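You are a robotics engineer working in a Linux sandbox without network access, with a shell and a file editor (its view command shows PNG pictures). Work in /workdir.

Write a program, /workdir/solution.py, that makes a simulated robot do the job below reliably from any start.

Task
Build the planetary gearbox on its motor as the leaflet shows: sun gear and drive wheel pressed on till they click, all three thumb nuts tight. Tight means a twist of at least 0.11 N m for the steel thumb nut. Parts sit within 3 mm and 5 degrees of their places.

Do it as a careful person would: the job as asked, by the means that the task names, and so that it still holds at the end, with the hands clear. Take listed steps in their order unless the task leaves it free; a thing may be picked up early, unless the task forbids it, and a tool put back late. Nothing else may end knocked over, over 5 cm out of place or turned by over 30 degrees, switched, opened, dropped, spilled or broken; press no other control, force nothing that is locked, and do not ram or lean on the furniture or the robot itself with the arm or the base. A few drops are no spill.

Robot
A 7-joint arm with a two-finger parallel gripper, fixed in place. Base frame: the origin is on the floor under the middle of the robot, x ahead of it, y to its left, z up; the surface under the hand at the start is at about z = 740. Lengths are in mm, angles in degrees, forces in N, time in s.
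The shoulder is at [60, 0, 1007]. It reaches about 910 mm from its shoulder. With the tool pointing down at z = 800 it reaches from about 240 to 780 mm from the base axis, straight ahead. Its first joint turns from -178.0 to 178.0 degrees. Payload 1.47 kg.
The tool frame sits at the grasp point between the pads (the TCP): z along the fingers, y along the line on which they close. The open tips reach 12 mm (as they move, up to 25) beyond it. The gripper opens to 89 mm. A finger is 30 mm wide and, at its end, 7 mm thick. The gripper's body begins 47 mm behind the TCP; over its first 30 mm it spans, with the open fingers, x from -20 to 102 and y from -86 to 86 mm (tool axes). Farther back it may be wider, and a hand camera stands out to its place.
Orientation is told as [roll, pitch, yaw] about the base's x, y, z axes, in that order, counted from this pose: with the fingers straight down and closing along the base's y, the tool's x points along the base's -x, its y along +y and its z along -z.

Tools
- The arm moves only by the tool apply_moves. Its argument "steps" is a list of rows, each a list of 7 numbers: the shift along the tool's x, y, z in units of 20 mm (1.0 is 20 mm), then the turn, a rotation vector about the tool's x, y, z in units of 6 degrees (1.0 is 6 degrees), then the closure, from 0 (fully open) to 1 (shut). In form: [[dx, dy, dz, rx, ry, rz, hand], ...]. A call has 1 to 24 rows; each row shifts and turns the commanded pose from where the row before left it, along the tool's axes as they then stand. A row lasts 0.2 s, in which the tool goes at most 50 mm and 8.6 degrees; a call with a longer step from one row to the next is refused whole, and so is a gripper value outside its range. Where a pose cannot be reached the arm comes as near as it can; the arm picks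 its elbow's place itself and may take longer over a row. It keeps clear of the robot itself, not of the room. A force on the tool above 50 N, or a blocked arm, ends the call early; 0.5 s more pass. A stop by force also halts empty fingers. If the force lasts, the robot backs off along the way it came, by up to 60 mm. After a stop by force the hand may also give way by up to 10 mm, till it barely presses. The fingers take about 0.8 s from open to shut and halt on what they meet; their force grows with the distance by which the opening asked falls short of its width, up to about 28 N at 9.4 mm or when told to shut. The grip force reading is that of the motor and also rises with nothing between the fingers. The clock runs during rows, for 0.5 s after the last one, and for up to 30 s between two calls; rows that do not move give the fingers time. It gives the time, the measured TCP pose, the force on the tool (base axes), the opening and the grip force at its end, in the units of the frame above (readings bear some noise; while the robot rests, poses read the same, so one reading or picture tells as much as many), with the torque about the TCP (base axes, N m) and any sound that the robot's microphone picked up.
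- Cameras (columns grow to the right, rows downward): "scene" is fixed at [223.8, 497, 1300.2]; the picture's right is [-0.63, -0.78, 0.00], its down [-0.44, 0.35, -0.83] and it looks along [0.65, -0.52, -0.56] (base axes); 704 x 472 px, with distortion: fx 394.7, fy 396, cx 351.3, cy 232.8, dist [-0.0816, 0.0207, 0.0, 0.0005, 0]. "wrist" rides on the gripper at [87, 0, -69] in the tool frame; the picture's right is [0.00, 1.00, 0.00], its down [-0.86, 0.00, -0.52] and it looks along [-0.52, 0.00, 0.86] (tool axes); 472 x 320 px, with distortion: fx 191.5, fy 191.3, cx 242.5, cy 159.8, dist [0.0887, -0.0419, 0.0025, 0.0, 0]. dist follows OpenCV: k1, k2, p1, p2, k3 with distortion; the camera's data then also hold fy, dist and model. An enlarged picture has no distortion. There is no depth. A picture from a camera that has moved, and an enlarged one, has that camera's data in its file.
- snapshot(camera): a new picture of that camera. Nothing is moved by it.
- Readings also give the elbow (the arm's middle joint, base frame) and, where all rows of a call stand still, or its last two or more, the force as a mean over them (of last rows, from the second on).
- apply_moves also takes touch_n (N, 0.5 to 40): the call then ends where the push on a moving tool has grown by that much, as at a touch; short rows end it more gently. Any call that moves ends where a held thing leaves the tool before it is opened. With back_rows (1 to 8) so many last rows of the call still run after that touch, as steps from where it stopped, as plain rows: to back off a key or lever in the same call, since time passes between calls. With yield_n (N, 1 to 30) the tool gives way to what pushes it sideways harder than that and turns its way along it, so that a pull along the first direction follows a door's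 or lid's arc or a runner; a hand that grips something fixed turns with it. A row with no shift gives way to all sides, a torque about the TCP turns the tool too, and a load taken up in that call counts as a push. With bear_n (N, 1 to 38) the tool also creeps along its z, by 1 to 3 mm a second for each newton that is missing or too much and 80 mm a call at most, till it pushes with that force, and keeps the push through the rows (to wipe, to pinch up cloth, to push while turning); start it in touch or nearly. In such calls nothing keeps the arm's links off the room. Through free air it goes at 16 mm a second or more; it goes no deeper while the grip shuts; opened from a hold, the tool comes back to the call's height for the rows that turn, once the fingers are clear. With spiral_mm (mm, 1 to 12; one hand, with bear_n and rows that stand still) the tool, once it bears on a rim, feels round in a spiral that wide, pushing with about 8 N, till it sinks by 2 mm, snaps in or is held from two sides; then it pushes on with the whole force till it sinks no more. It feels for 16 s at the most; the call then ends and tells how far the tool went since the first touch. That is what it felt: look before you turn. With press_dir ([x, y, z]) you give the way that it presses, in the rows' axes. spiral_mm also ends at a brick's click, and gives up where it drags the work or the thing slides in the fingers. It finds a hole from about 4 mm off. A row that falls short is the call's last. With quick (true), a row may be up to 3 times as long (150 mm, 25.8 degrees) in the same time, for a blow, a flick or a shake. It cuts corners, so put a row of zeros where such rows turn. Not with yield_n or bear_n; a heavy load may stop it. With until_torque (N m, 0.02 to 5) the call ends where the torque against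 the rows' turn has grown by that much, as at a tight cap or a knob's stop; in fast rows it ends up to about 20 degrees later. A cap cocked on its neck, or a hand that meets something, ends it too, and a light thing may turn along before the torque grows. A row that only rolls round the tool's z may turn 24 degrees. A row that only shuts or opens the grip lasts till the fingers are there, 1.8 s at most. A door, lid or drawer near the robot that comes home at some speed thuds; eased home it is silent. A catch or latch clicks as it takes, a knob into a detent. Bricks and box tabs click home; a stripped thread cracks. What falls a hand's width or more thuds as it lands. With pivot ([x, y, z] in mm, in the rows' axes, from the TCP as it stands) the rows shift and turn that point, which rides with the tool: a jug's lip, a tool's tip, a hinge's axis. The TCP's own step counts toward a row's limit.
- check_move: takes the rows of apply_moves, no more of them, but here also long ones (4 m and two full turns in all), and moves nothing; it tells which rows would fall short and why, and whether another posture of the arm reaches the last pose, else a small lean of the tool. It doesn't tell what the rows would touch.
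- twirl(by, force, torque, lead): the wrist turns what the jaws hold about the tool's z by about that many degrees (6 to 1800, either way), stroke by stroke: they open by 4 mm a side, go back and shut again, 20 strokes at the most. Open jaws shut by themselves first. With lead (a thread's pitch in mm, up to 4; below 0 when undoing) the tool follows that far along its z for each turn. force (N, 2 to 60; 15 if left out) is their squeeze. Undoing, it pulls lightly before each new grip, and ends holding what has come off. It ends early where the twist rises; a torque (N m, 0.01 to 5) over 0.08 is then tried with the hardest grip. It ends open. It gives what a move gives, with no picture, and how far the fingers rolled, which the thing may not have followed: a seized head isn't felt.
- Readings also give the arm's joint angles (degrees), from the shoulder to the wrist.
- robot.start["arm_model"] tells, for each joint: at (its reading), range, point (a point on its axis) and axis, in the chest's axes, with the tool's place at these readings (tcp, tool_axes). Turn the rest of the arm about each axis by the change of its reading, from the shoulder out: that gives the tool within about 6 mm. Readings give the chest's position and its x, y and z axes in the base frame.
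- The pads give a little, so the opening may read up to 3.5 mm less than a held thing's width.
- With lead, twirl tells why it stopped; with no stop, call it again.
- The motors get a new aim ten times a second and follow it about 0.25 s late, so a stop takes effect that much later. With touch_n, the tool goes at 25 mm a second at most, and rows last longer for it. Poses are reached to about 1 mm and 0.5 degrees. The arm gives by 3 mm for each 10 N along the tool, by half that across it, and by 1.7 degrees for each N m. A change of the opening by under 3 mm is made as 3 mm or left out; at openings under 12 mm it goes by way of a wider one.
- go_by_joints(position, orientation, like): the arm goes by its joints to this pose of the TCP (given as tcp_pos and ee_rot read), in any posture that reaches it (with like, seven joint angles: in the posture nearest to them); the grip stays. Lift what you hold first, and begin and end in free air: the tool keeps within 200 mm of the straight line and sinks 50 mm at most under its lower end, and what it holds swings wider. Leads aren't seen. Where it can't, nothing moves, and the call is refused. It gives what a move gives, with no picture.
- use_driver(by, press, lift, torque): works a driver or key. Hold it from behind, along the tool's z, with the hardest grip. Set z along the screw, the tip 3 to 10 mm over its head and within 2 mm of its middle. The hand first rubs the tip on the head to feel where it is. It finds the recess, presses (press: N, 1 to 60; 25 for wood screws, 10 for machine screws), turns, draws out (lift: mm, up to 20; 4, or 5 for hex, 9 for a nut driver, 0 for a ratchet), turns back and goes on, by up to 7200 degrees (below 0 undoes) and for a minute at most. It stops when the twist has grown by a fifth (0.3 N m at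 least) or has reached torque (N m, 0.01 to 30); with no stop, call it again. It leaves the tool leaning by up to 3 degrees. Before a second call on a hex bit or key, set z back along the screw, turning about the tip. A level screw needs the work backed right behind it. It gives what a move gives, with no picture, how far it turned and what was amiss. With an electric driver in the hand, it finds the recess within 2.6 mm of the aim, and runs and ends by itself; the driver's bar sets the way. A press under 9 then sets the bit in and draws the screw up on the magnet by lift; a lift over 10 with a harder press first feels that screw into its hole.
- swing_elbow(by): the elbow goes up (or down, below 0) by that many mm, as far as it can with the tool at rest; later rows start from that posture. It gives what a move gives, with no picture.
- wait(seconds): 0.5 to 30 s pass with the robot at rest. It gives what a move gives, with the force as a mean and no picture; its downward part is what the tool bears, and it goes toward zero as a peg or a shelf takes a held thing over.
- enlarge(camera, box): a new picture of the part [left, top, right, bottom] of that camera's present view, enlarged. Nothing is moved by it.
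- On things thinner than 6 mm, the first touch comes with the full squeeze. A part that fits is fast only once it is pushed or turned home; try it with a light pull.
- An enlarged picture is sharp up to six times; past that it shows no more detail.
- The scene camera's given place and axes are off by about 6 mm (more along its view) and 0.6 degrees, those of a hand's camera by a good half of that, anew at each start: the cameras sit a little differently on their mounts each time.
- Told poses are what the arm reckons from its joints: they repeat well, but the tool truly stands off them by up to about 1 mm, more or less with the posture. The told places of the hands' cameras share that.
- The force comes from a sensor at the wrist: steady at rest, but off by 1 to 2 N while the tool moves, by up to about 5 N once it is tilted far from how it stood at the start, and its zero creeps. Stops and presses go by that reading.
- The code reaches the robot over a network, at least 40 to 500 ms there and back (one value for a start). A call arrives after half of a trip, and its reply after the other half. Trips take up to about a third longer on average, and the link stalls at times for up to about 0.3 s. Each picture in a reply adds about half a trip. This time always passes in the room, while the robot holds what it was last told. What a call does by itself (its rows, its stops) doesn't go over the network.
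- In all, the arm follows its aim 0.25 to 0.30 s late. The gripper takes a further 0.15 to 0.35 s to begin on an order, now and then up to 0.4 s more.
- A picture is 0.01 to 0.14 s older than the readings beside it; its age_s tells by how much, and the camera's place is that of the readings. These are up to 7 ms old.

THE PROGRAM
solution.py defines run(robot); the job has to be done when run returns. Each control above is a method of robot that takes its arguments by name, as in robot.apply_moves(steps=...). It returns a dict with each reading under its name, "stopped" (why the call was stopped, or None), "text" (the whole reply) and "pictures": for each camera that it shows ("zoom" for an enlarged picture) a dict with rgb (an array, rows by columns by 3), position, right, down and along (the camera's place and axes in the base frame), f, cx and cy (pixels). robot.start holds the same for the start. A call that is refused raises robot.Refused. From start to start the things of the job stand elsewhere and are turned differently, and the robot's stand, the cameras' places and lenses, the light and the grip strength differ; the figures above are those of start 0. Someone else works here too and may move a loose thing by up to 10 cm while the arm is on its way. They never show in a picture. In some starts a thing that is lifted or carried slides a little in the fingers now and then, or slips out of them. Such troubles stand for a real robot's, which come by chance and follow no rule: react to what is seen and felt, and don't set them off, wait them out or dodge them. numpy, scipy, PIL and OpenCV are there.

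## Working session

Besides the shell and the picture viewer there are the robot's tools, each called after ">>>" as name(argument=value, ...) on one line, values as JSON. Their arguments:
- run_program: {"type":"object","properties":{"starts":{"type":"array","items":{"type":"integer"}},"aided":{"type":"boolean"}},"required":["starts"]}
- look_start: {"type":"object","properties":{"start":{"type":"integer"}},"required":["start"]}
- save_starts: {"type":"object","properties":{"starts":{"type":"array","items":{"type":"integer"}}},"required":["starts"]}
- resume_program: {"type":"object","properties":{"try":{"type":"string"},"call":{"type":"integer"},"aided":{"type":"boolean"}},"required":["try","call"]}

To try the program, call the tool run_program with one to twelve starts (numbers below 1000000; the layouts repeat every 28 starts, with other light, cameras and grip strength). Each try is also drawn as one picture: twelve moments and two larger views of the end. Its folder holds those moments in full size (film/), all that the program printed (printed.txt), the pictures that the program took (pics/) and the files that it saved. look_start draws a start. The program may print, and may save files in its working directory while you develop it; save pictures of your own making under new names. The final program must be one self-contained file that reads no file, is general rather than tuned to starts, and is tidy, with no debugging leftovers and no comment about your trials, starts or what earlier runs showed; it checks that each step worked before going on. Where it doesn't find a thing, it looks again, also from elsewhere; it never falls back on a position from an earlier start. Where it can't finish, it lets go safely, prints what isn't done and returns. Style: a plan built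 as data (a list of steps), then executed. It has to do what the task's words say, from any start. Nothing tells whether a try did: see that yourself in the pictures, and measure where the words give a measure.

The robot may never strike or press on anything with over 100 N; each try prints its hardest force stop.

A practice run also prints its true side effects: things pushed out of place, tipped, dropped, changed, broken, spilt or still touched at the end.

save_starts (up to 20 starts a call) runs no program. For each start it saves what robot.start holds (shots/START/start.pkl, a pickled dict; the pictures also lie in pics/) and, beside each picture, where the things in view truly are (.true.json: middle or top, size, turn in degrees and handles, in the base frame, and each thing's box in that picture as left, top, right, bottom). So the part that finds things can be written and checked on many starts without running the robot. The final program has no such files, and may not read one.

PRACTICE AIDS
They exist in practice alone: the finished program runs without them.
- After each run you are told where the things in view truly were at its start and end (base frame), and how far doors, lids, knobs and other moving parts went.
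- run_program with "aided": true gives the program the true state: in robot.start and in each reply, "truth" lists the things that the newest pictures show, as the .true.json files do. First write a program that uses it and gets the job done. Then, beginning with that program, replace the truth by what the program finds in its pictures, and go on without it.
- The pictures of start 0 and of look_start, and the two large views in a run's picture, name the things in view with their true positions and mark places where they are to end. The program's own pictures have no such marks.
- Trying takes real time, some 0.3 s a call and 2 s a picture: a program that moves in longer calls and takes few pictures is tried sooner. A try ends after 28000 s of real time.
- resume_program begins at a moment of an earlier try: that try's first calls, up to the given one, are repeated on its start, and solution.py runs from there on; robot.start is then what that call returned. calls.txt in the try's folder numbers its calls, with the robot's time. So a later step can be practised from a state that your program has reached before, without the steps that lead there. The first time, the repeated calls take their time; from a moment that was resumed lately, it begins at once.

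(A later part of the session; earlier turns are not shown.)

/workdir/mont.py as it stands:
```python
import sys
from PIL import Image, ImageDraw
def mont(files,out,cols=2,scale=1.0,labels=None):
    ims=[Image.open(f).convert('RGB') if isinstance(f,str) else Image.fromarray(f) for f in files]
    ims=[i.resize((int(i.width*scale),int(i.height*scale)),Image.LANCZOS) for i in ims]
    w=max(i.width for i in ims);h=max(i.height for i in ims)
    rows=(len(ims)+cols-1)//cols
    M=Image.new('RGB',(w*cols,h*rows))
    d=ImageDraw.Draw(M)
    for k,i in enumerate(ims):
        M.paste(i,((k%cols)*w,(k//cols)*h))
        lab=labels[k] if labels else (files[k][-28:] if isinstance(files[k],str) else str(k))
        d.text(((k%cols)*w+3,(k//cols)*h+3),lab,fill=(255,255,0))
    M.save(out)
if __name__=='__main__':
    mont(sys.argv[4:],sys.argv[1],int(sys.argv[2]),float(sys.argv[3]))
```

View /workdir/tmp/a.png

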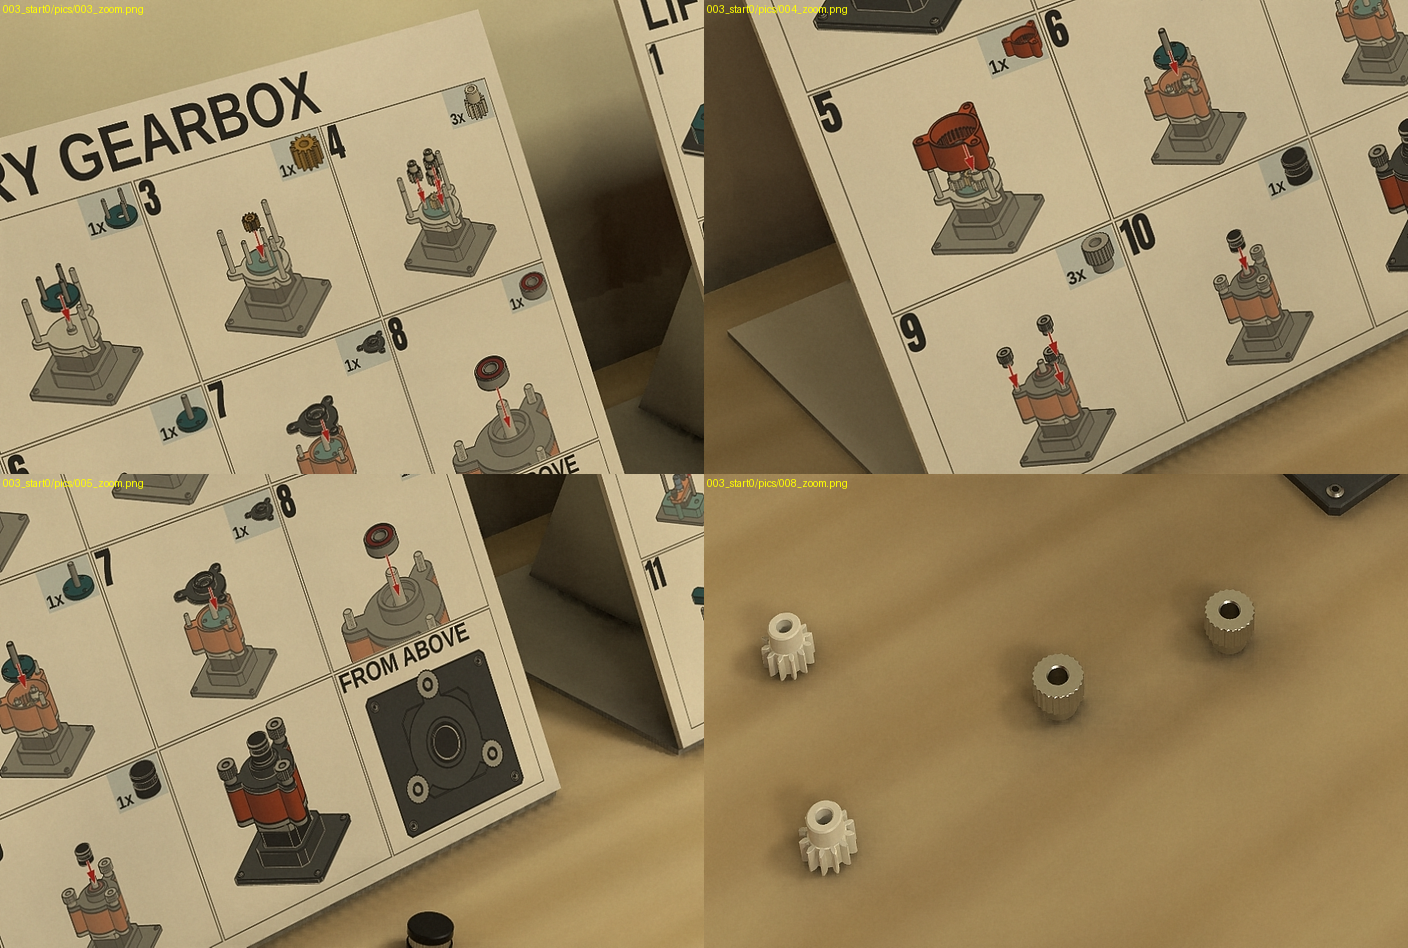

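View /workdir/tmp/b.png

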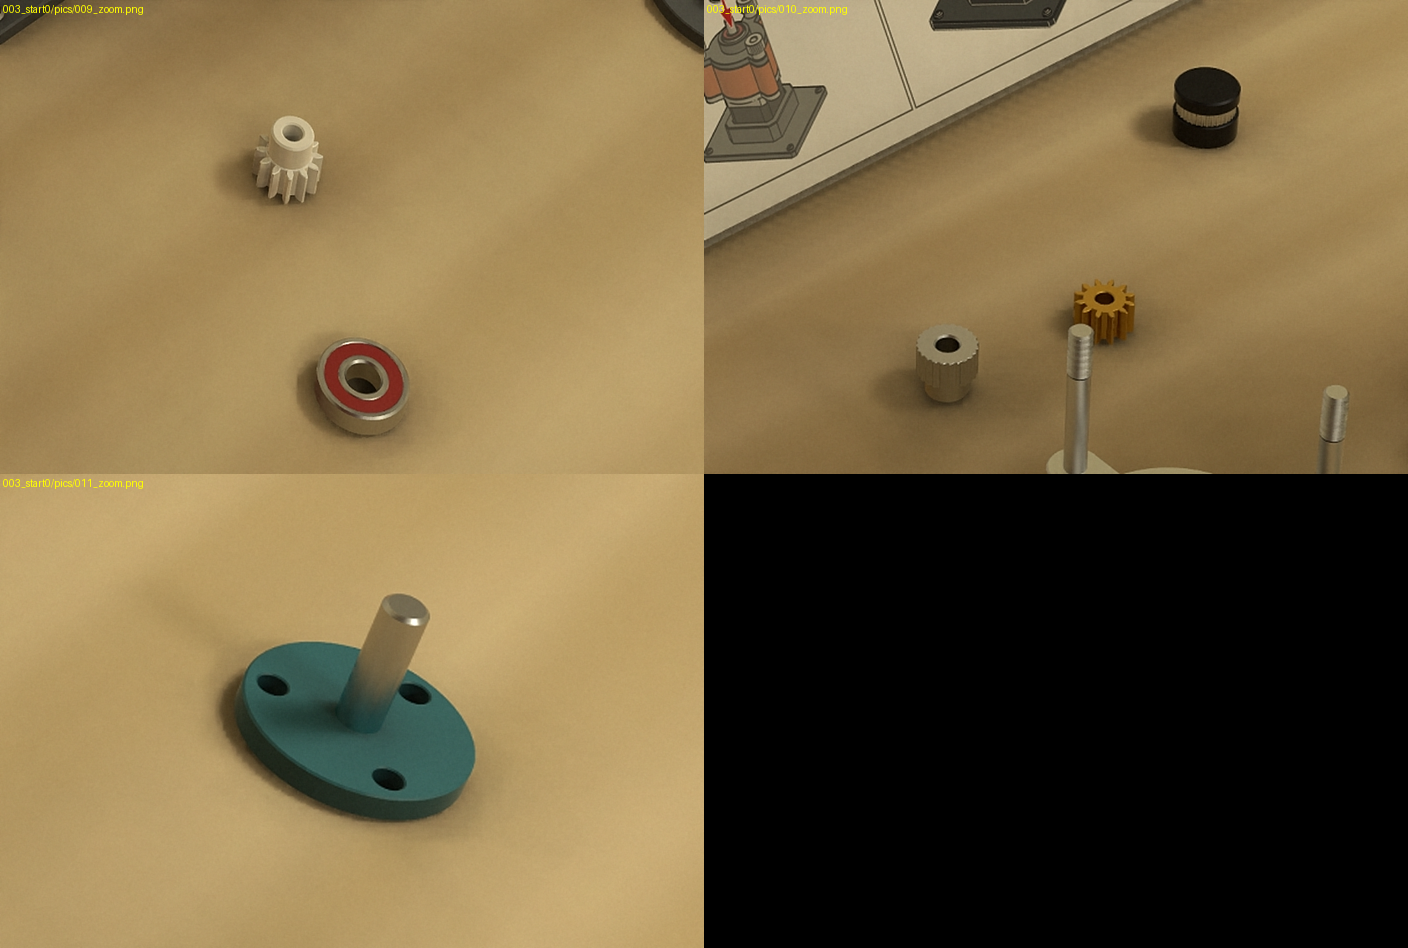

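View /workdir/tmp/c.png

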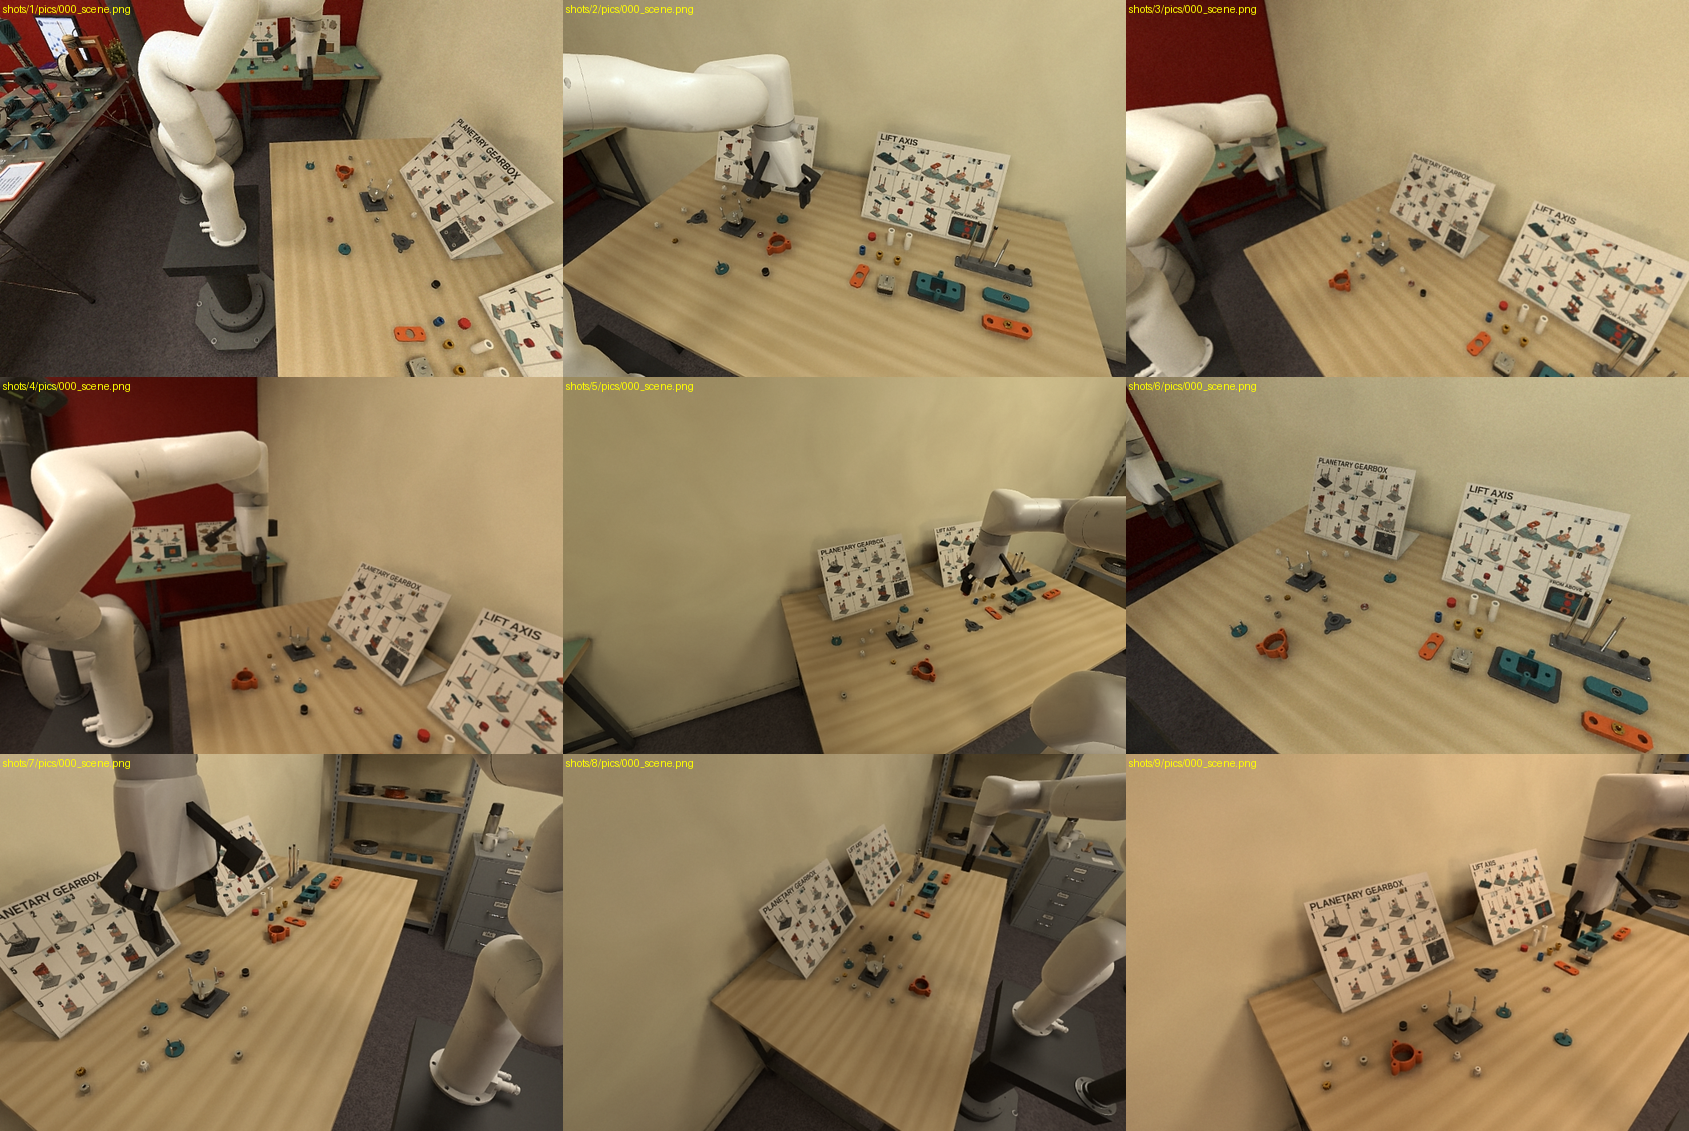

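```bash
cd /workdir; python3 mont.py tmp/c.png 3 0.8 shots/{10,11,12,13,14,15,16,17,18}/pics/000_scene.png; python3 mont.py tmp/d.png 3 0.8 shots/{19,20,21,22,23,24,25,26,27}/pics/000_scene.png
python3 - <<'EOF'
import json,pickle
for s in range(28):
    st=pickle.load(open(f'shots/{s}/start.pkl','rb'))
    m=st['arm_model']
    print(s,st['chest position'],st['chest axes'][0],m['point'][0],m['at'],st['gripper_width'], st['pictures']['wrist']['dist'], st['pictures']['wrist']['rgb'].shape)
EOF
```

```text
0 [-0.1, -0.0, 1007.2] [1.0, 0.0, 0.0] [60.0, 0.0, 0.0] [-42.9, -14.36, 16.13, 120.71, 4.12, 73.13, 151.58] 88.8 [ 0.0887 -0.0419  0.0025  0.      0.    ] (320, 472, 3)
1 [-0.0, -0.0, 1007.0] [1.0, 0.0004, 0.0] [60.0, 0.0, 0.0] [45.04, -10.43, 2.48, 102.42, 0.42, 87.81, -132.55] 88.8 [ 0.0887 -0.0419  0.0025  0.      0.    ] (320, 472, 3)
2 [0.2, -0.1, 1007.1] [1.0, 0.0004, 0.0] [60.0, 0.0, 0.0] [-27.58, -3.77, 1.8, 106.64, 0.12, 77.1, 154.17] 88.8 [ 0.0887 -0.0419  0.0025  0.      0.    ] (320, 472, 3)
3 [-0.0, -0.2, 1006.8] [1.0, 0.0004, 0.0] [60.0, 0.0, 0.0] [92.77, -28.53, -57.24, 115.17, -23.94, 81.95, -137.48] 88.8 [ 0.0887 -0.0419  0.0025  0.      0.    ] (320, 472, 3)
4 [0.0, 0.1, 1007.0] [1.0, 0.0004, 0.0] [60.0, 0.0, 0.0] [67.7, -48.63, -43.7, 116.63, -31.86, 100.85, -151.28] 88.8 [ 0.0887 -0.0419  0.0025  0.      0.    ] (320, 472, 3)
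5 [-0.3, 0.0, 1006.9] [1.0, 0.0004, 0.0] [60.0, 0.0, 0.0] [-40.88, -16.38, 25.12, 119.42, 7.23, 75.52, 161.51] 88.7 [ 0.0887 -0.0419  0.0025  0.      0.    ] (320, 472, 3)
6 [-0.1, 0.1, 1007.0] [1.0, 0.0004, 0.0] [60.0, 0.0, 0.0] [32.8, 1.41, 4.38, 107.29, -0.12, 71.33, -142.81] 88.8 [ 0.0887 -0.0419  0.0025  0.      0.    ] (320, 472, 3)
7 [-0.1, -0.0, 1007.0] [1.0, 0.0004, 0.0] [60.0, 0.0, 0.0] [22.12, 1.71, 8.27, 89.61, -0.26, 88.73, -149.65] 88.9 [ 0.0887 -0.0419  0.0025  0.      0.    ] (320, 472, 3)
8 [-0.1, -0.1, 1006.9] [1.0, 0.0004, 0.0] [60.0, 0.0, 0.0] [-37.47, 1.35, -2.72, 100.25, 0.12, 78.4, 139.64] 88.8 [ 0.0887 -0.0419  0.0025  0.      0.    ] (320, 472, 3)
9 [-0.1, -0.1, 1006.9] [1.0, 0.0004, 0.0] [60.0, 0.0, 0.0] [-43.71, -15.45, 23.1, 122.31, 6.35, 72.06, 156.67] 88.8 [ 0.0887 -0.0419  0.0025  0.      0.    ] (320, 472, 3)
10 [-0.1, -0.1, 1007.0] [1.0, 0.0004, 0.0] [60.0, 0.0, 0.0] [-51.46, -10.49, 30.42, 118.37, 5.6, 70.78, 156.69] 88.7 [ 0.0887 -0.0419  0.0025  0.      0.    ] (320, 472, 3)
11 [0.2, -0.1, 1007.0] [1.0, 0.0004, 0.0] [60.0, 0.0, 0.0] [25.4, 1.17, 5.07, 92.61, -0.13, 86.2, -149.67] 88.8 [ 0.0887 -0.0419  0.0025  0.      0.    ] (320, 472, 3)
12 [-0.1, 0.0, 1007.1] [1.0, 0.0, 0.0] [60.0, 0.0, 0.0] [-35.83, -7.3, -2.08, 100.05, -0.26, 87.22, 142.1] 88.8 [ 0.0887 -0.0419  0.0025  0.      0.    ] (320, 472, 3)
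13 [-0.1, -0.0, 1006.9] [1.0, 0.0, 0.0] [60.0, 0.0, 0.0] [44.76, -13.16, -7.98, 105.99, -1.81, 87.03, -142.93] 88.9 [ 0.0887 -0.0419  0.0025  0.      0.    ] (320, 472, 3)
14 [0.1, 0.2, 1006.8] [1.0, 0.0004, 0.0] [60.0, 0.0, 0.0] [79.06, -48.25, -56.18, 125.3, -38.4, 87.34, -143.69] 88.8 [ 0.0887 -0.0419  0.0025  0.      0.    ] (320, 472, 3)
15 [0.1, 0.0, 1007.0] [1.0, 0.0, 0.0] [60.0, 0.0, 0.0] [-74.93, -0.82, 0.18, 104.88, -0.02, 75.95, 105.25] 89.0 [ 0.0887 -0.0419  0.0025  0.      0.    ] (320, 472, 3)
16 [0.0, -0.1, 1007.0] [1.0, 0.0004, 0.0] [60.0, 0.0, 0.0] [-36.79, -25.36, 4.86, 115.48, 2.09, 89.79, 147.59] 88.7 [ 0.0887 -0.0419  0.0025  0.      0.    ] (320, 472, 3)
17 [-0.1, -0.3, 1007.1] [1.0, 0.0, 0.0] [60.0, 0.0, 0.0] [53.3, 4.21, 0.51, 89.35, -0.04, 86.41, -126.23] 88.7 [ 0.0887 -0.0419  0.0025  0.      0.    ] (320, 472, 3)
18 [0.0, 0.1, 1007.0] [1.0, 0.0004, 0.0] [60.0, 0.0, 0.0] [-106.08, -53.69, 71.19, 101.65, 50.38, 97.7, 143.21] 88.8 [ 0.0887 -0.0419  0.0025  0.      0.    ] (320, 472, 3)
19 [0.0, -0.1, 1007.1] [1.0, 0.0004, 0.0] [60.0, 0.0, 0.0] [72.06, -44.94, -38.17, 122.98, -26.0, 94.7, -139.32] 88.8 [ 0.0887 -0.0419  0.0025  0.      0.    ] (320, 472, 3)
20 [0.1, 0.2, 1006.8] [1.0, 0.0004, 0.0] [60.0, 0.0, 0.0] [43.57, -11.42, -2.38, 104.51, -0.48, 86.92, -138.76] 88.9 [ 0.0887 -0.0419  0.0025  0.      0.    ] (320, 472, 3)
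21 [0.1, 0.0, 1007.1] [1.0, 0.0004, 0.0] [60.0, 0.0, 0.0] [42.47, -15.25, -0.69, 109.5, -0.18, 85.75, -138.21] 88.8 [ 0.0887 -0.0419  0.0025  0.      0.    ] (320, 472, 3)
22 [0.1, 0.0, 1007.1] [1.0, -0.0002, 0.0] [60.0, 0.0, 0.0] [-91.46, -19.04, 0.05, 115.89, -0.01, 83.15, 88.57] 88.9 [ 0.0887 -0.0419  0.0025  0.      0.    ] (320, 472, 3)
23 [0.1, 0.1, 1007.3] [1.0, 0.0004, 0.0] [60.0, 0.0, 0.0] [69.29, -33.81, -31.03, 115.88, -16.71, 93.78, -138.47] 88.8 [ 0.0887 -0.0419  0.0025  0.      0.    ] (320, 472, 3)
24 [0.0, -0.0, 1006.9] [1.0, 0.0004, 0.0] [60.0, 0.0, 0.0] [68.79, -34.26, -32.94, 116.41, -17.86, 93.16, -140.4] 88.7 [ 0.0887 -0.0419  0.0025  0.      0.    ] (320, 472, 3)
25 [0.0, 0.0, 1007.1] [1.0, 0.0004, 0.0] [60.0, 0.0, 0.0] [-33.18, -20.51, 0.37, 112.18, 0.32, 88.24, 146.81] 88.8 [ 0.0887 -0.0419  0.0025  0.      0.    ] (320, 472, 3)
26 [0.2, -0.1, 1007.0] [1.0, 0.0004, 0.0] [60.0, 0.0, 0.0] [71.22, -36.27, -35.66, 115.19, -20.28, 95.23, -140.78] 88.8 [ 0.0887 -0.0419  0.0025  0.      0.    ] (320, 472, 3)
27 [0.0, 0.0, 1007.1] [1.0, 0.0004, 0.0] [60.0, 0.0, 0.0] [66.91, -8.11, -0.03, 101.43, 0.0, 86.7, -113.14] 88.7 [ 0.0887 -0.0419  0.0025  0.      0.    ] (320, 472, 3)
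```

View /workdir/tmp/c.png

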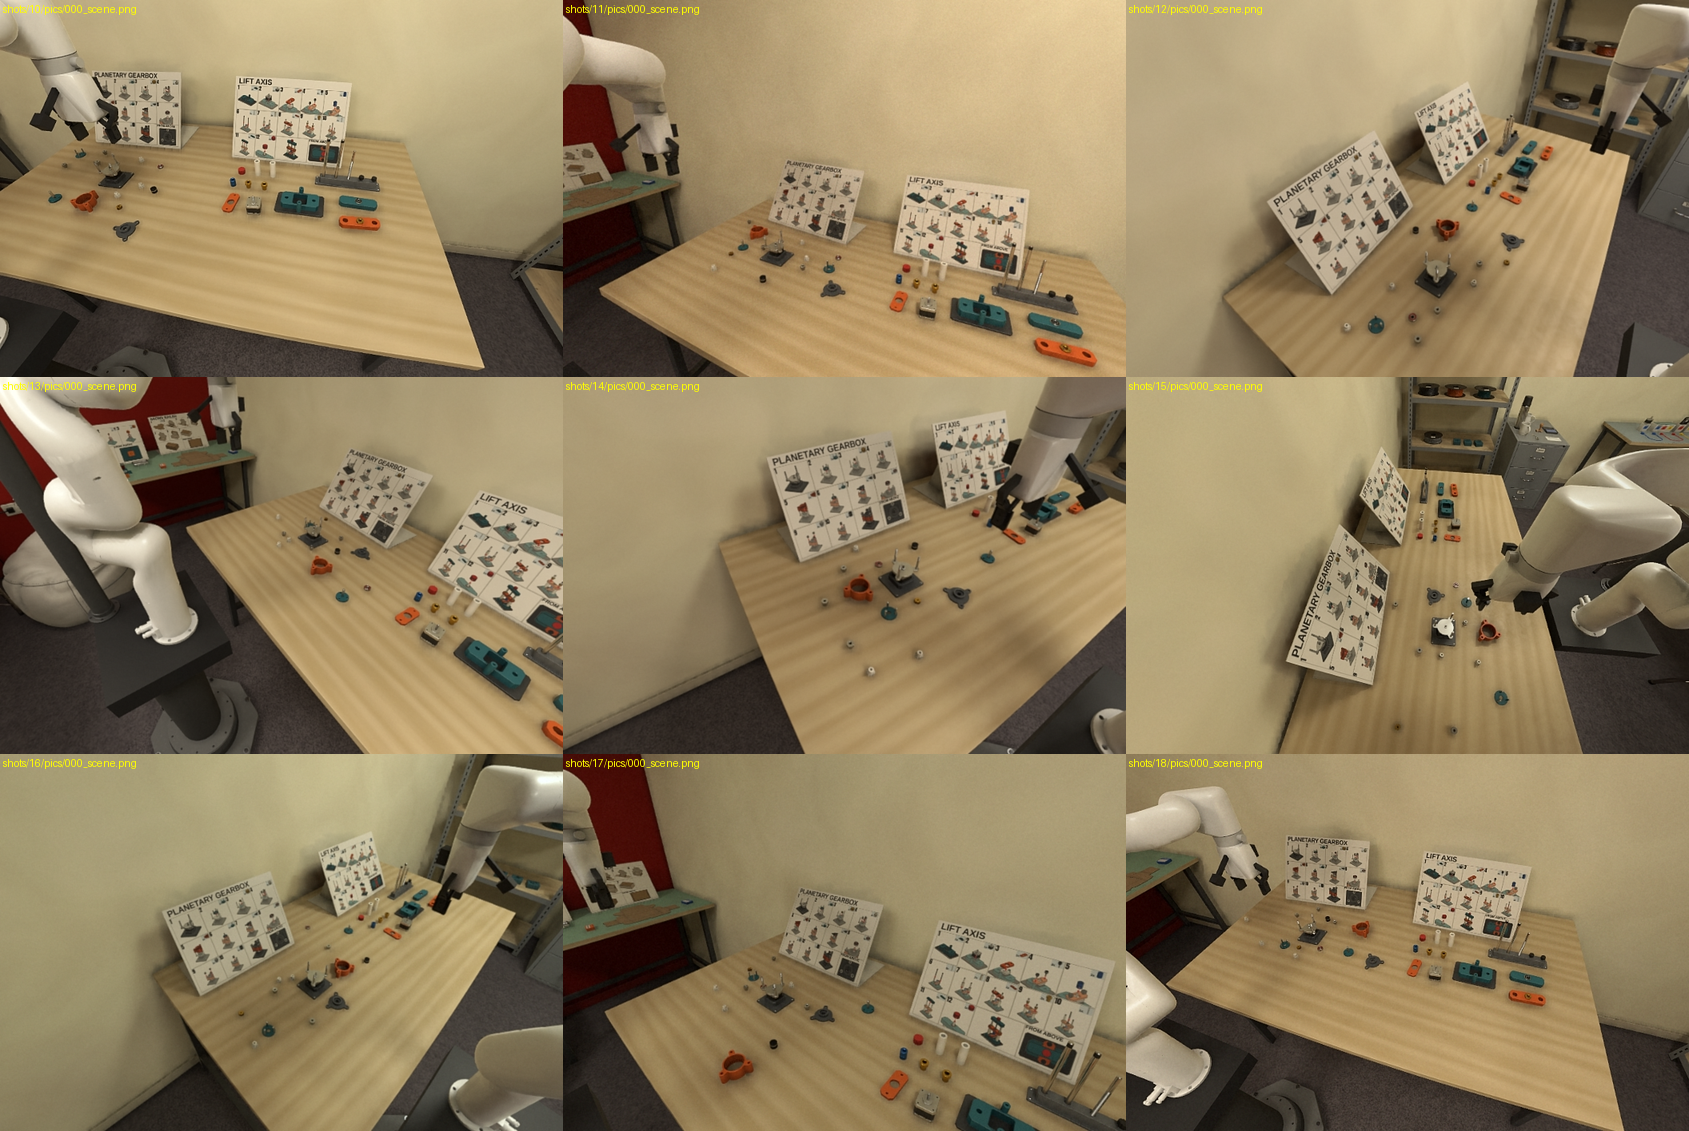

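View /workdir/tmp/d.png

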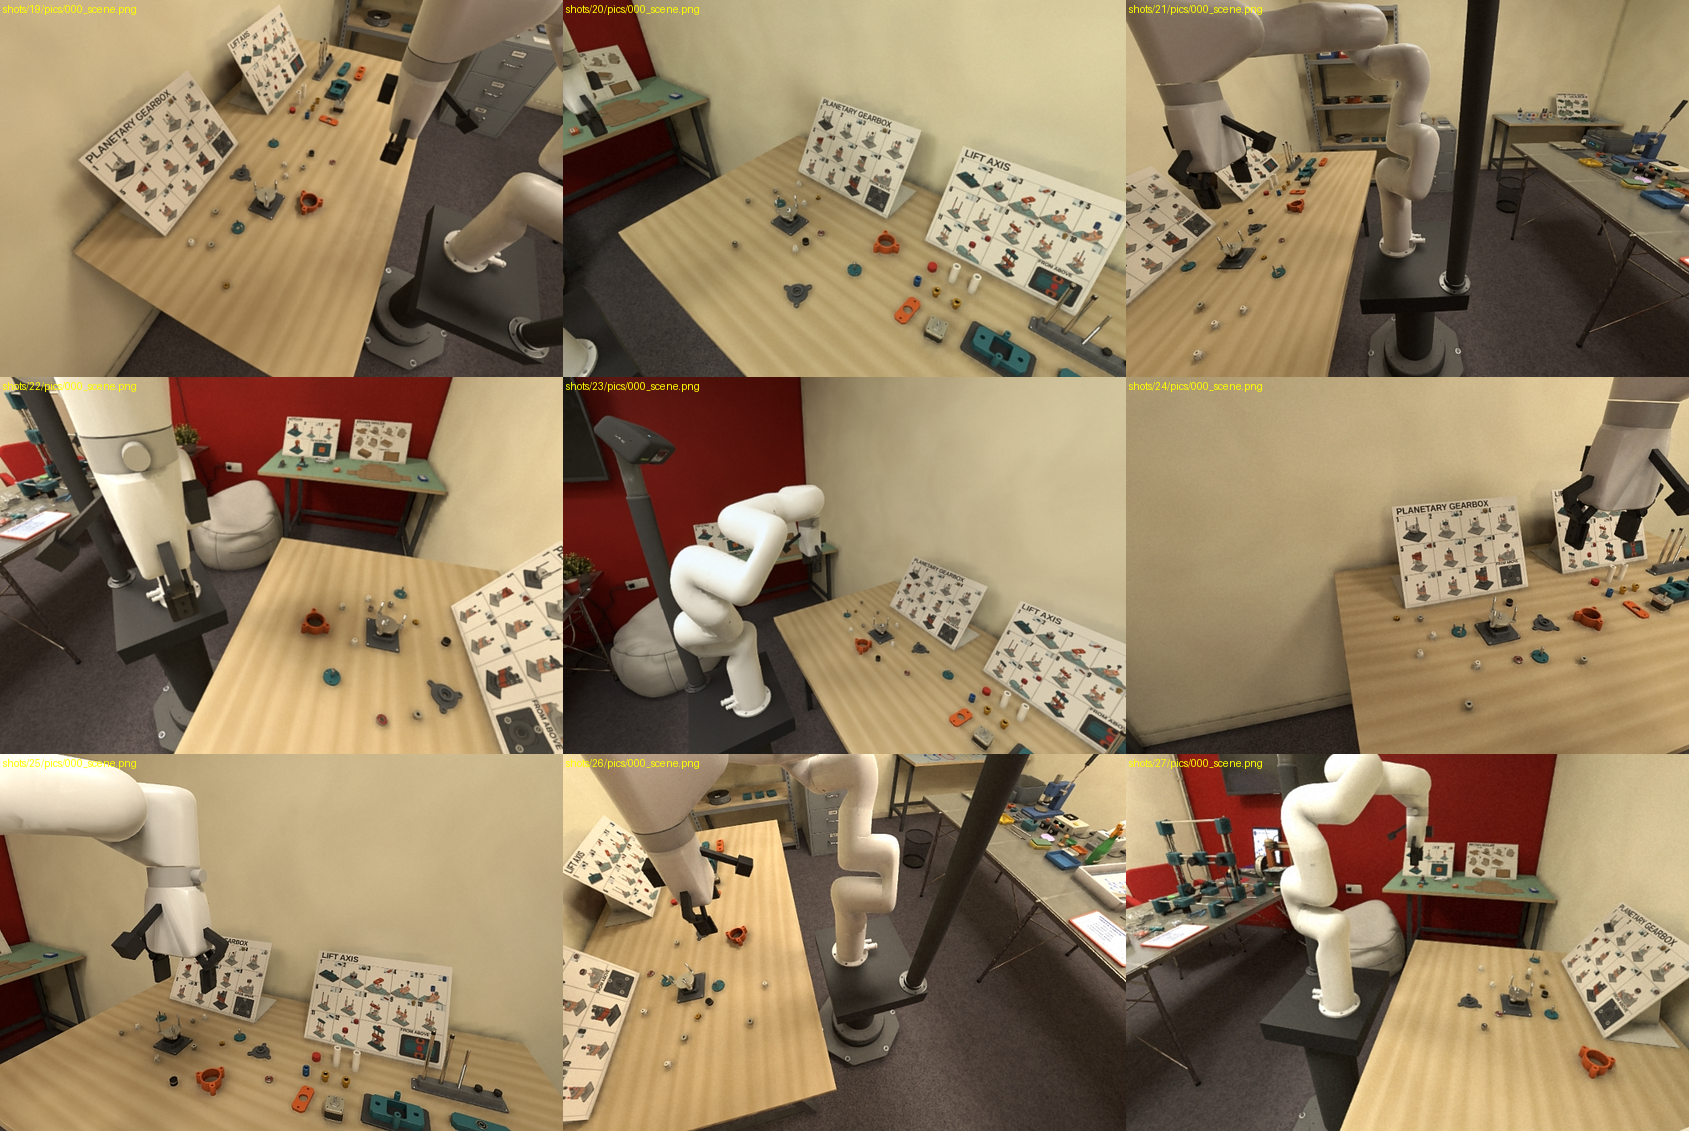

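```bash
cd /workdir; python3 - <<'EOF'
import json,pickle,numpy as np
for s in range(28):
    th={}
    for c in ['scene','wrist']:
        for t in json.load(open(f'shots/{s}/pics/000_{c}.true.json'))['things']:
            th[(t['name'],tuple(t['centre']))]=t
    L=[(np.hypot(k[1][0]-60,k[1][1]),k[0]) for k in th if k[0] not in('motor strap','shaft coupler','lift motor')]
    L.sort(reverse=True)
    print(s,'min %.0f'%L[-1][0],[(int(a),b) for a,b in L if a>705])
EOF
python3 -c "
import cv2,scipy,numpy,PIL;print(cv2.__version__,scipy.__version__,numpy.__version__)"; ls /usr/local/lib/python3*/site-packages | head -30; which gcc g++
cat > solution.py <<'EOF'
import numpy as np, time, os
from scipy.spatial.transform import Rotation as Rot
R0=np.diag([-1.,1,-1])
def Rm(rpy): return Rot.from_euler('xyz',rpy,degrees=True).as_matrix()@R0
def run(robot):
    print(os.getcwd(), os.listdir('.'), os.cpu_count())
    st=robot.start
    def go(p,rpy,h,**kw):
        nonlocal st
        P=np.array(st['tcp_pos']);R=Rm(st['ee_rot']);R1=Rm(rpy)
        rv=Rot.from_matrix(R.T@R1).as_rotvec(degrees=True)
        d=np.array(p)-P
        n=int(max(1,np.ceil(np.linalg.norm(d)/40),np.ceil(np.linalg.norm(rv)/8)))
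        rows=[]
        for i in range(n):
            rows.append(list(R.T@d/n/20)+list(rv/n/6)+[h]);R=R@Rot.from_rotvec(rv/n,degrees=True).as_matrix()
        t=time.time()
        st=robot.apply_moves(steps=rows,**kw)
        print('go',p,rpy,'->',st['tcp_pos'],st['ee_rot'],st['clock'],'real %.2f'%(time.time()-t),list(st.get('pictures',{})))
        return st
    r=go([520,34,900],[0,0,0],0)
    print(r['text']);print(r.keys())
    r=robot.wait(seconds=1);print(r['text'])
    r=robot.apply_moves(steps=[[0,0,0,0,0,0,0]]);print(r['tcp_pos'],r['ee_rot'])
    r=robot.apply_moves(steps=[[0,0,0,0,0,0,0]]);print(r['tcp_pos'],r['ee_rot'])
    r=robot.apply_moves(steps=[[0.01,0,0,0,0,0,0]]);print(r['tcp_pos'],r['ee_rot'])
    r=robot.apply_moves(steps=[[0.01,0,0,0,0,0,0]]);print(r['tcp_pos'],r['ee_rot'])
    st=r=robot.apply_moves(steps=[[0.01,0,0,0,0,0,0]]);print(r['tcp_pos'],r['ee_rot'])
    t=time.time();r=robot.snapshot(camera='wrist');print(time.time()-t,r['text'],r.keys())
    t=time.time();r=robot.enlarge(camera='wrist',box=[180,60,300,140]);print(time.time()-t,r['text'],{k:(v if k!='rgb' else v.shape) for k,v in r['pictures']['zoom'].items()})
    r=robot.enlarge(camera='wrist',box=[0,0,472,320]);print(r['text'],{k:(v if k!='rgb' else v.shape) for k,v in r['pictures']['zoom'].items()})
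    r=robot.enlarge(camera='wrist',box=[200,100,260,160]);print(r['text'],{k:(v if k!='rgb' else v.shape) for k,v in r['pictures']['zoom'].items()})
    for h in [0.25,0.5,0.75,0.9,1.0]:
        st=robot.apply_moves(steps=[[0,0,0,0,0,0,h]]);print(h,st['gripper_width'],st['grasp_force'],st['tcp_pos'],st['clock'])
    robot.enlarge(camera='wrist',box=[120,120,360,300])
    r=robot.check_move(steps=[[-20,0,0,0,0,0,0]]);print(r)
    go([480,200,800],[0,0,0],1)
    robot.enlarge(camera='scene',box=[330,270,450,390])
    go([480,200,800],[0,0,50],1)
    robot.enlarge(camera='scene',box=[330,270,450,390])
    go([480,200,800],[0,0,-40],0.8)
    robot.enlarge(camera='scene',box=[330,270,450,390])
EOF
```

```text
0 min 347 []
1 min 359 []
2 min 371 [(739, 'planet gear'), (708, 'steel thumb nut')]
3 min 453 [(779, 'gearbox cover'), (763, 'steel thumb nut')]
4 min 315 []
5 min 371 []
6 min 364 [(755, 'planet gear'), (730, 'planet gear'), (730, 'output carrier'), (708, 'planet gear')]
7 min 449 [(760, 'sun gear'), (755, 'planet gear'), (731, 'steel thumb nut'), (729, 'gearbox cover')]
8 min 373 [(710, 'output bearing')]
9 min 363 [(722, 'planet gear'), (715, 'steel thumb nut')]
10 min 370 [(728, 'brass bushing'), (722, 'planet carrier'), (707, 'steel thumb nut')]
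11 min 510 [(864, 'steel thumb nut'), (768, 'ring gear'), (753, 'planet gear'), (737, 'output bearing')]
12 min 460 [(747, 'planet gear'), (738, 'filament drive wheel')]
13 min 471 []
14 min 399 [(721, 'planet gear')]
15 min 383 [(770, 'sun gear'), (727, 'steel thumb nut')]
16 min 442 [(804, 'output bearing'), (719, 'output carrier')]
17 min 345 [(819, 'steel thumb nut'), (752, 'output carrier'), (726, 'sun gear')]
18 min 468 [(745, 'steel thumb nut'), (711, 'ring gear')]
19 min 461 [(783, 'planet gear'), (737, 'steel thumb nut'), (722, 'steel thumb nut'), (720, 'gearbox cover')]
20 min 461 [(822, 'ring gear'), (800, 'planet gear'), (784, 'sun gear'), (729, 'planet gear'), (718, 'steel thumb nut')]
21 min 384 [(715, 'steel thumb nut')]
22 min 421 [(768, 'filament drive wheel'), (754, 'gearbox cover')]
23 min 476 [(708, 'output carrier')]
24 min 380 [(744, 'sun gear')]
25 min 409 [(705, 'planet gear')]
26 min 303 []
27 min 411 [(767, 'planet carrier'), (741, 'steel thumb nut')]
which: no gcc in (/usr/local/sbin:/usr/local/bin:/usr/sbin:/usr/bin:/sbin:/bin)
which: no g++ in (/usr/local/sbin:/usr/local/bin:/usr/sbin:/usr/bin:/sbin:/bin)
```

>>> run_program(starts=[0], aided=true)

```text
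start 0: the program ran to its end; ended at 27 s after 24 calls; force stops 0; side effects: none; picture: runs/004_start0/film.png
truly, at the start (base frame, mm): planet carrier middle [519.0, 34.0, 754.0], turned 100.0 degrees; planet gear middle [629.0, 332.0, 749.0], turned -78.0 degrees; planet gear middle [476.0, 116.0, 749.0], turned 72.0 degrees; planet gear middle [561.0, 357.0, 749.0], turned 106.0 degrees; ring gear middle [596.0, -66.0, 754.0], turned 119.0 degrees; output carrier middle [369.0, -157.0, 758.0], turned 166.0 degrees; gearbox cover middle [428.0, -29.0, 747.0], turned 62.0 degrees; output bearing middle [422.0, 150.0, 743.0], turned 154.0 degrees; sun gear middle [708.0, 19.0, 745.0], turned 3.0 degrees; steel thumb nut middle [540.0, 211.0, 748.0], turned -110.0 degrees; steel thumb nut middle [557.0, 272.0, 748.0], turned -137.0 degrees; steel thumb nut middle [715.0, 70.0, 748.0], turned -172.0 degrees; filament drive wheel middle [756.0, -68.0, 749.0], turned 127.0 degrees; motor strap middle [557.0, -355.0, 744.0], turned -95.0 degrees; shaft coupler middle [642.0, -335.0, 752.0], turned 90.0 degrees; lift motor middle [542.0, -435.0, 770.0], turned -84.0 degrees
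truly, at the end (base frame, mm): planet carrier middle [519.0, 34.0, 754.0], turned 100.0 degrees; planet gear middle [629.0, 332.0, 749.0], turned -78.0 degrees; planet gear middle [476.0, 116.0, 749.0], turned 72.0 degrees; planet gear middle [561.0, 357.0, 749.0], turned 106.0 degrees; ring gear middle [596.0, -66.0, 754.0], turned 119.0 degrees; output carrier middle [369.0, -157.0, 758.0], turned 166.0 degrees; gearbox cover middle [428.0, -29.0, 747.0], turned 62.0 degrees; output bearing middle [422.0, 150.0, 743.0], turned 154.0 degrees; steel thumb nut middle [540.0, 211.0, 748.0], turned -110.0 degrees; steel thumb nut middle [557.0, 272.0, 748.0], turned -137.0 degrees; steel thumb nut middle [715.0, 70.0, 748.0], turned -172.0 degrees
39.0, 39.0, 27.0], 'yaw': 100.0, 'tilt': 0, 'foot_top_z': [740.0, 767.0]}, {'name': 'planet gear', 'centre': [629.0, 332.0, 749.0], 'size': [17.0, 17.0, 18.0], 'yaw': -78.0, 'tilt': 0, 'foot_top_z': [740.0, 758.0]}, {'name': 'planet gear', 'centre': [476.0, 116.0, 749.0], 'size': [17.0, 17.0, 18.0], 'yaw': 72.0, 'tilt': 0, 'foot_top_z': [740.0, 758.0]}, {'name': 'planet gear', 'centre': [561.0, 357.0, 749.0], 'size': [17.0, 17.0, 18.0], 'yaw': 106.0, 'tilt': 0, 'foot_top_z': [740.0, 758.0]}, {'name': 'ring gear', 'centre': [596.0, -66.0, 754.0], 'size': [75.0, 70.0, 29.0], 'yaw': 119.0, 'tilt': 0, 'foot_top_z': [740.0, 769.0]}, {'name': 'output carrier', 'centre': [369.0, -157.0, 758.0], 'size': [39.0, 39.0, 36.0], 'yaw': 166.0, 'tilt': 0, 'foot_top_z': [740.0, 776.0]}, {'name': 'gearbox cover', 'centre': [428.0, -29.0, 747.0], 'size': [75.0, 70.0, 14.0], 'yaw': 62.0, 'tilt': 0, 'foot_top_z': [740.0, 754.0]}, {'name': 'output bearing', 'centre': [422.0, 150.0, 743.0], 'size': [22.0, 22.0, 7.0], 'yaw': 154.0, 'tilt': 0, 'foot_top_z':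 [740.0, 747.0]}, {'name': 'sun gear', 'centre': [708.0, 19.0, 745.0], 'size': [17.0, 17.0, 10.0], 'yaw': 3.0, 'tilt': 0, 'foot_top_z': [740.0, 750.0]}, {'name': 'steel thumb nut', 'centre': [540.0, 211.0, 748.0], 'size': [17.0, 17.0, 16.0], 'yaw': -110.0, 'tilt': 0, 'foot_top_z': [740.0, 756.0]}, {'name': 'steel thumb nut', 'centre': [557.0, 272.0, 748.0], 'size': [17.0, 17.0, 16.0], 'yaw': -137.0, 'tilt': 0, 'foot_top_z': [740.0, 756.0]}, {'name': 'steel thumb nut', 'centre': [715.0, 70.0, 748.0], 'size': [17.0, 17.0, 16.0], 'yaw': -172.0, 'tilt': 0, 'foot_top_z': [740.0, 756.0]}, {'name': 'filament drive wheel', 'centre': [756.0, -68.0, 749.0], 'size': [20.0, 20.0, 17.0], 'yaw': 127.0, 'tilt': 0, 'foot_top_z': [740.0, 757.0]}, {'name': 'leaflet', 'centre': [901.0, 5.0, 873.0], 'size': [420.0, 193.0, 265.0], 'yaw': -89.0, 'tilt': 0, 'foot_top_z': [740.0, 1005.0]}, {'name': 'shaft coupler', 'centre': [642.0, -335.0, 752.0], 'size': [19.0, 19.0, 25.0], 'yaw': 90.0, 'tilt': 0, 'foot_top_z': [740.0, 765.0]}, {'name': 'motor strap', 'centre': [557.0, -355.0, 744.0], 'size': [34.0, 78.0, 8.0], 'yaw': -95.0, 'tilt': 0, 'foot_top_z': [740.0, 748.0]}], 'pictures': {}}
go [480, 200, 800] [0, 0, 0] -> [480.4, 199.9, 799.8] [-0.2, 0.0, -0.1] 20.7 real 1.95 []
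go [480, 200, 800] [0, 0, 50] -> [479.6, 200.1, 800.5] [0.1, 0.0, 50.0] 23.3 real 1.88 []
go [480, 200, 800] [0, 0, -40] -> [479.5, 200.9, 799.9] [0.2, 0.0, -18.7] 26.4 real 2.19 []
```

```bash
cd /workdir; python3 - <<'EOF'
import re
t=open('runs/004_start0/printed.txt').read()
for l in t.split('\n'):
    l=re.sub(r"'truth': \[.*\]","TRUTH",l)
    print(l[:600])
EOF
ls runs/004_start0/pics | grep png
```

```text
/workdir/runs/004_start0 ['.link', 'solution.py', 'printed.txt', 'pics'] 2
go [520, 34, 900] [0, 0, 0] -> [521.1, 33.7, 899.2] [-0.1, 0.1, -0.1] 2.5 real 2.18 []
clock: 2.5
tcp_pos: [521.1, 33.7, 899.2]
ee_rot: [-0.1, 0.1, -0.1]
ft_force: [0.2, 0.0, 0.0]
wrist_torque: [0.01, 0.03, 0.01]
gripper_width: 88.8
grasp_force: 0.1
joint angles: [-102.4, -12.8, 104.0, 124.4, 15.4, 53.6, 172.7]
elbow: [126.0, 64.7, 1290.1]
joints allow a turn about the tool's z of: [30.0, -350.0]
chest position: [-0.1, -0.0, 1007.2]
chest axes: [[1.0, 0.0, 0.0], [0.0, 1.0, 0.0], [0.0, 0.0, 1.0]]
dict_keys(['stopped', 'text', 'clock', 'tcp_pos', 'ee_rot', 'ft_force', 'wrist_torque', 'gripper_width', 'grasp_force', 'joint angles', 'elbow', "joints allow a turn about the tool's z of", 'chest position', 'chest axes', 'truth', 'pictures'])
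clock: 4.2
tcp_pos: [520.7, 33.7, 899.3]
ee_rot: [0.0, 0.0, 0.0]
ft_force: [0.1, 0.0, 0.0]
mean force: [0.03, 0.05, 0.07]
wrist_torque: [0.0, 0.01, 0.0]
gripper_width: 88.8
grasp_force: 0.0
joint angles: [-102.1, -12.6, 103.7, 124.6, 15.3, 53.4, 172.7]
elbow: [126.1, 64.0, 1290.0]
chest position: [-0.1, -0.0, 1007.2]
chest axes: [[1.0, 0.0, 0.0], [0.0, 1.0, 0.0], [0.0, 0.0, 1.0]]
[520.7, 33.7, 899.3] [0.0, 0.0, 0.0]
[520.7, 33.7, 899.3] [0.0, 0.0, 0.0]
[519.8, 33.8, 899.3] [0.0, 0.0, 0.0]
[519.9, 33.5, 899.4] [0.0, 0.0, -0.1]
[519.8, 33.8, 899.3] [0.0, 0.0, 0.0]
0.988023042678833 taken dict_keys(['stopped', 'text', 'taken', 'truth', 'pictures'])
0.6513054370880127 3.97 times; it has an f, cx and cy of its own {'position': array([433.7,  35. , 968.1]), 'right': array([-1.e-03,  1.e+00, -3.e-04]), 'down': array([0.8558, 0.001 , 0.5173]), 'along': array([ 5.173e-01,  3.000e-04, -8.558e-01]), 'f': 759.5, 'cx': 245.8, 'cy': 393.4, 'age_s': 0.093, 'rgb': (319, 472, 3)}
0.95 times; it has an f, cx and cy of its own {'position': array([433.6,  35. , 968.1]), 'right': array([-9.e-04,  1.e+00, -2.e-04]), 'down': array([0.8558, 0.0009, 0.5173]), 'along': array([ 5.173e-01,  3.000e-04, -8.558e-01]), 'f': 182.5, 'cx': 247.9, 'cy': 162.9, 'age_s': 0.094, 'rgb': (319, 472, 3)}
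5.34 times; it has an f, cx and cy of its own {'position': array([433.6,  35. , 968.1]), 'right': array([-9.e-04,  1.e+00, -3.e-04]), 'down': array([0.8558, 0.0009, 0.5173]), 'along': array([ 5.173e-01,  3.000e-04, -8.558e-01]), 'f': 1022.5, 'cx': 302.1, 'cy': 317.6, 'age_s': 0.099, 'rgb': (319, 472, 3)}
0.25 66.8 0.2 [519.8, 33.7, 899.3] 12.4
0.5 44.1 0.1 [519.8, 33.7, 899.3] 13.8
0.75 22.1 0.0 [519.8, 33.7, 899.3] 15.4
0.9 8.0 0.0 [519.8, 33.7, 899.3] 16.8
1.0 0.0 21.9 [519.8, 33.7, 899.3] 18.2
{'stopped': None, 'text': 'would fall short: row 1 (row 1: joint 7 at its end (1 is at the shoulder); short by 151.0 mm and 0.0 degrees; no clear posture reaches the last pose from here)', 'would fall short': 'row 1 (row 1: joint 7 at its end (1 is at the shoulder); short by 151.0 mm and 0.0 degrees; no clear posture reaches the last pose from here)', TRUTH, 'pictures': {}}
go [480, 200, 800] [0, 0, 0] -> [480.4, 199.9, 799.8] [-0.2, 0.0, -0.1] 20.7 real 1.95 []
go [480, 200, 800] [0, 0, 50] -> [479.6, 200.1, 800.5] [0.1, 0.0, 50.0] 23.3 real 1.88 []
go [480, 200, 800] [0, 0, -40] -> [479.5, 200.9, 799.9] [0.2, 0.0, -18.7] 26.4 real 2.19 []

000_scene.png
000_wrist.png
009_wrist.png
010_zoom.png
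011_zoom.png
013_zoom.png
020_zoom.png
024_zoom.png
026_zoom.png
029_zoom.png
```

```bash
cd /workdir; P=runs/004_start0/pics; python3 mont.py tmp/a.png 3 1 $P/009_wrist.png $P/010_zoom.png $P/013_zoom.png $P/020_zoom.png;  python3 mont.py tmp/b.png 3 0.8 $P/02[469]_zoom.png
```

```text
(no output)
```

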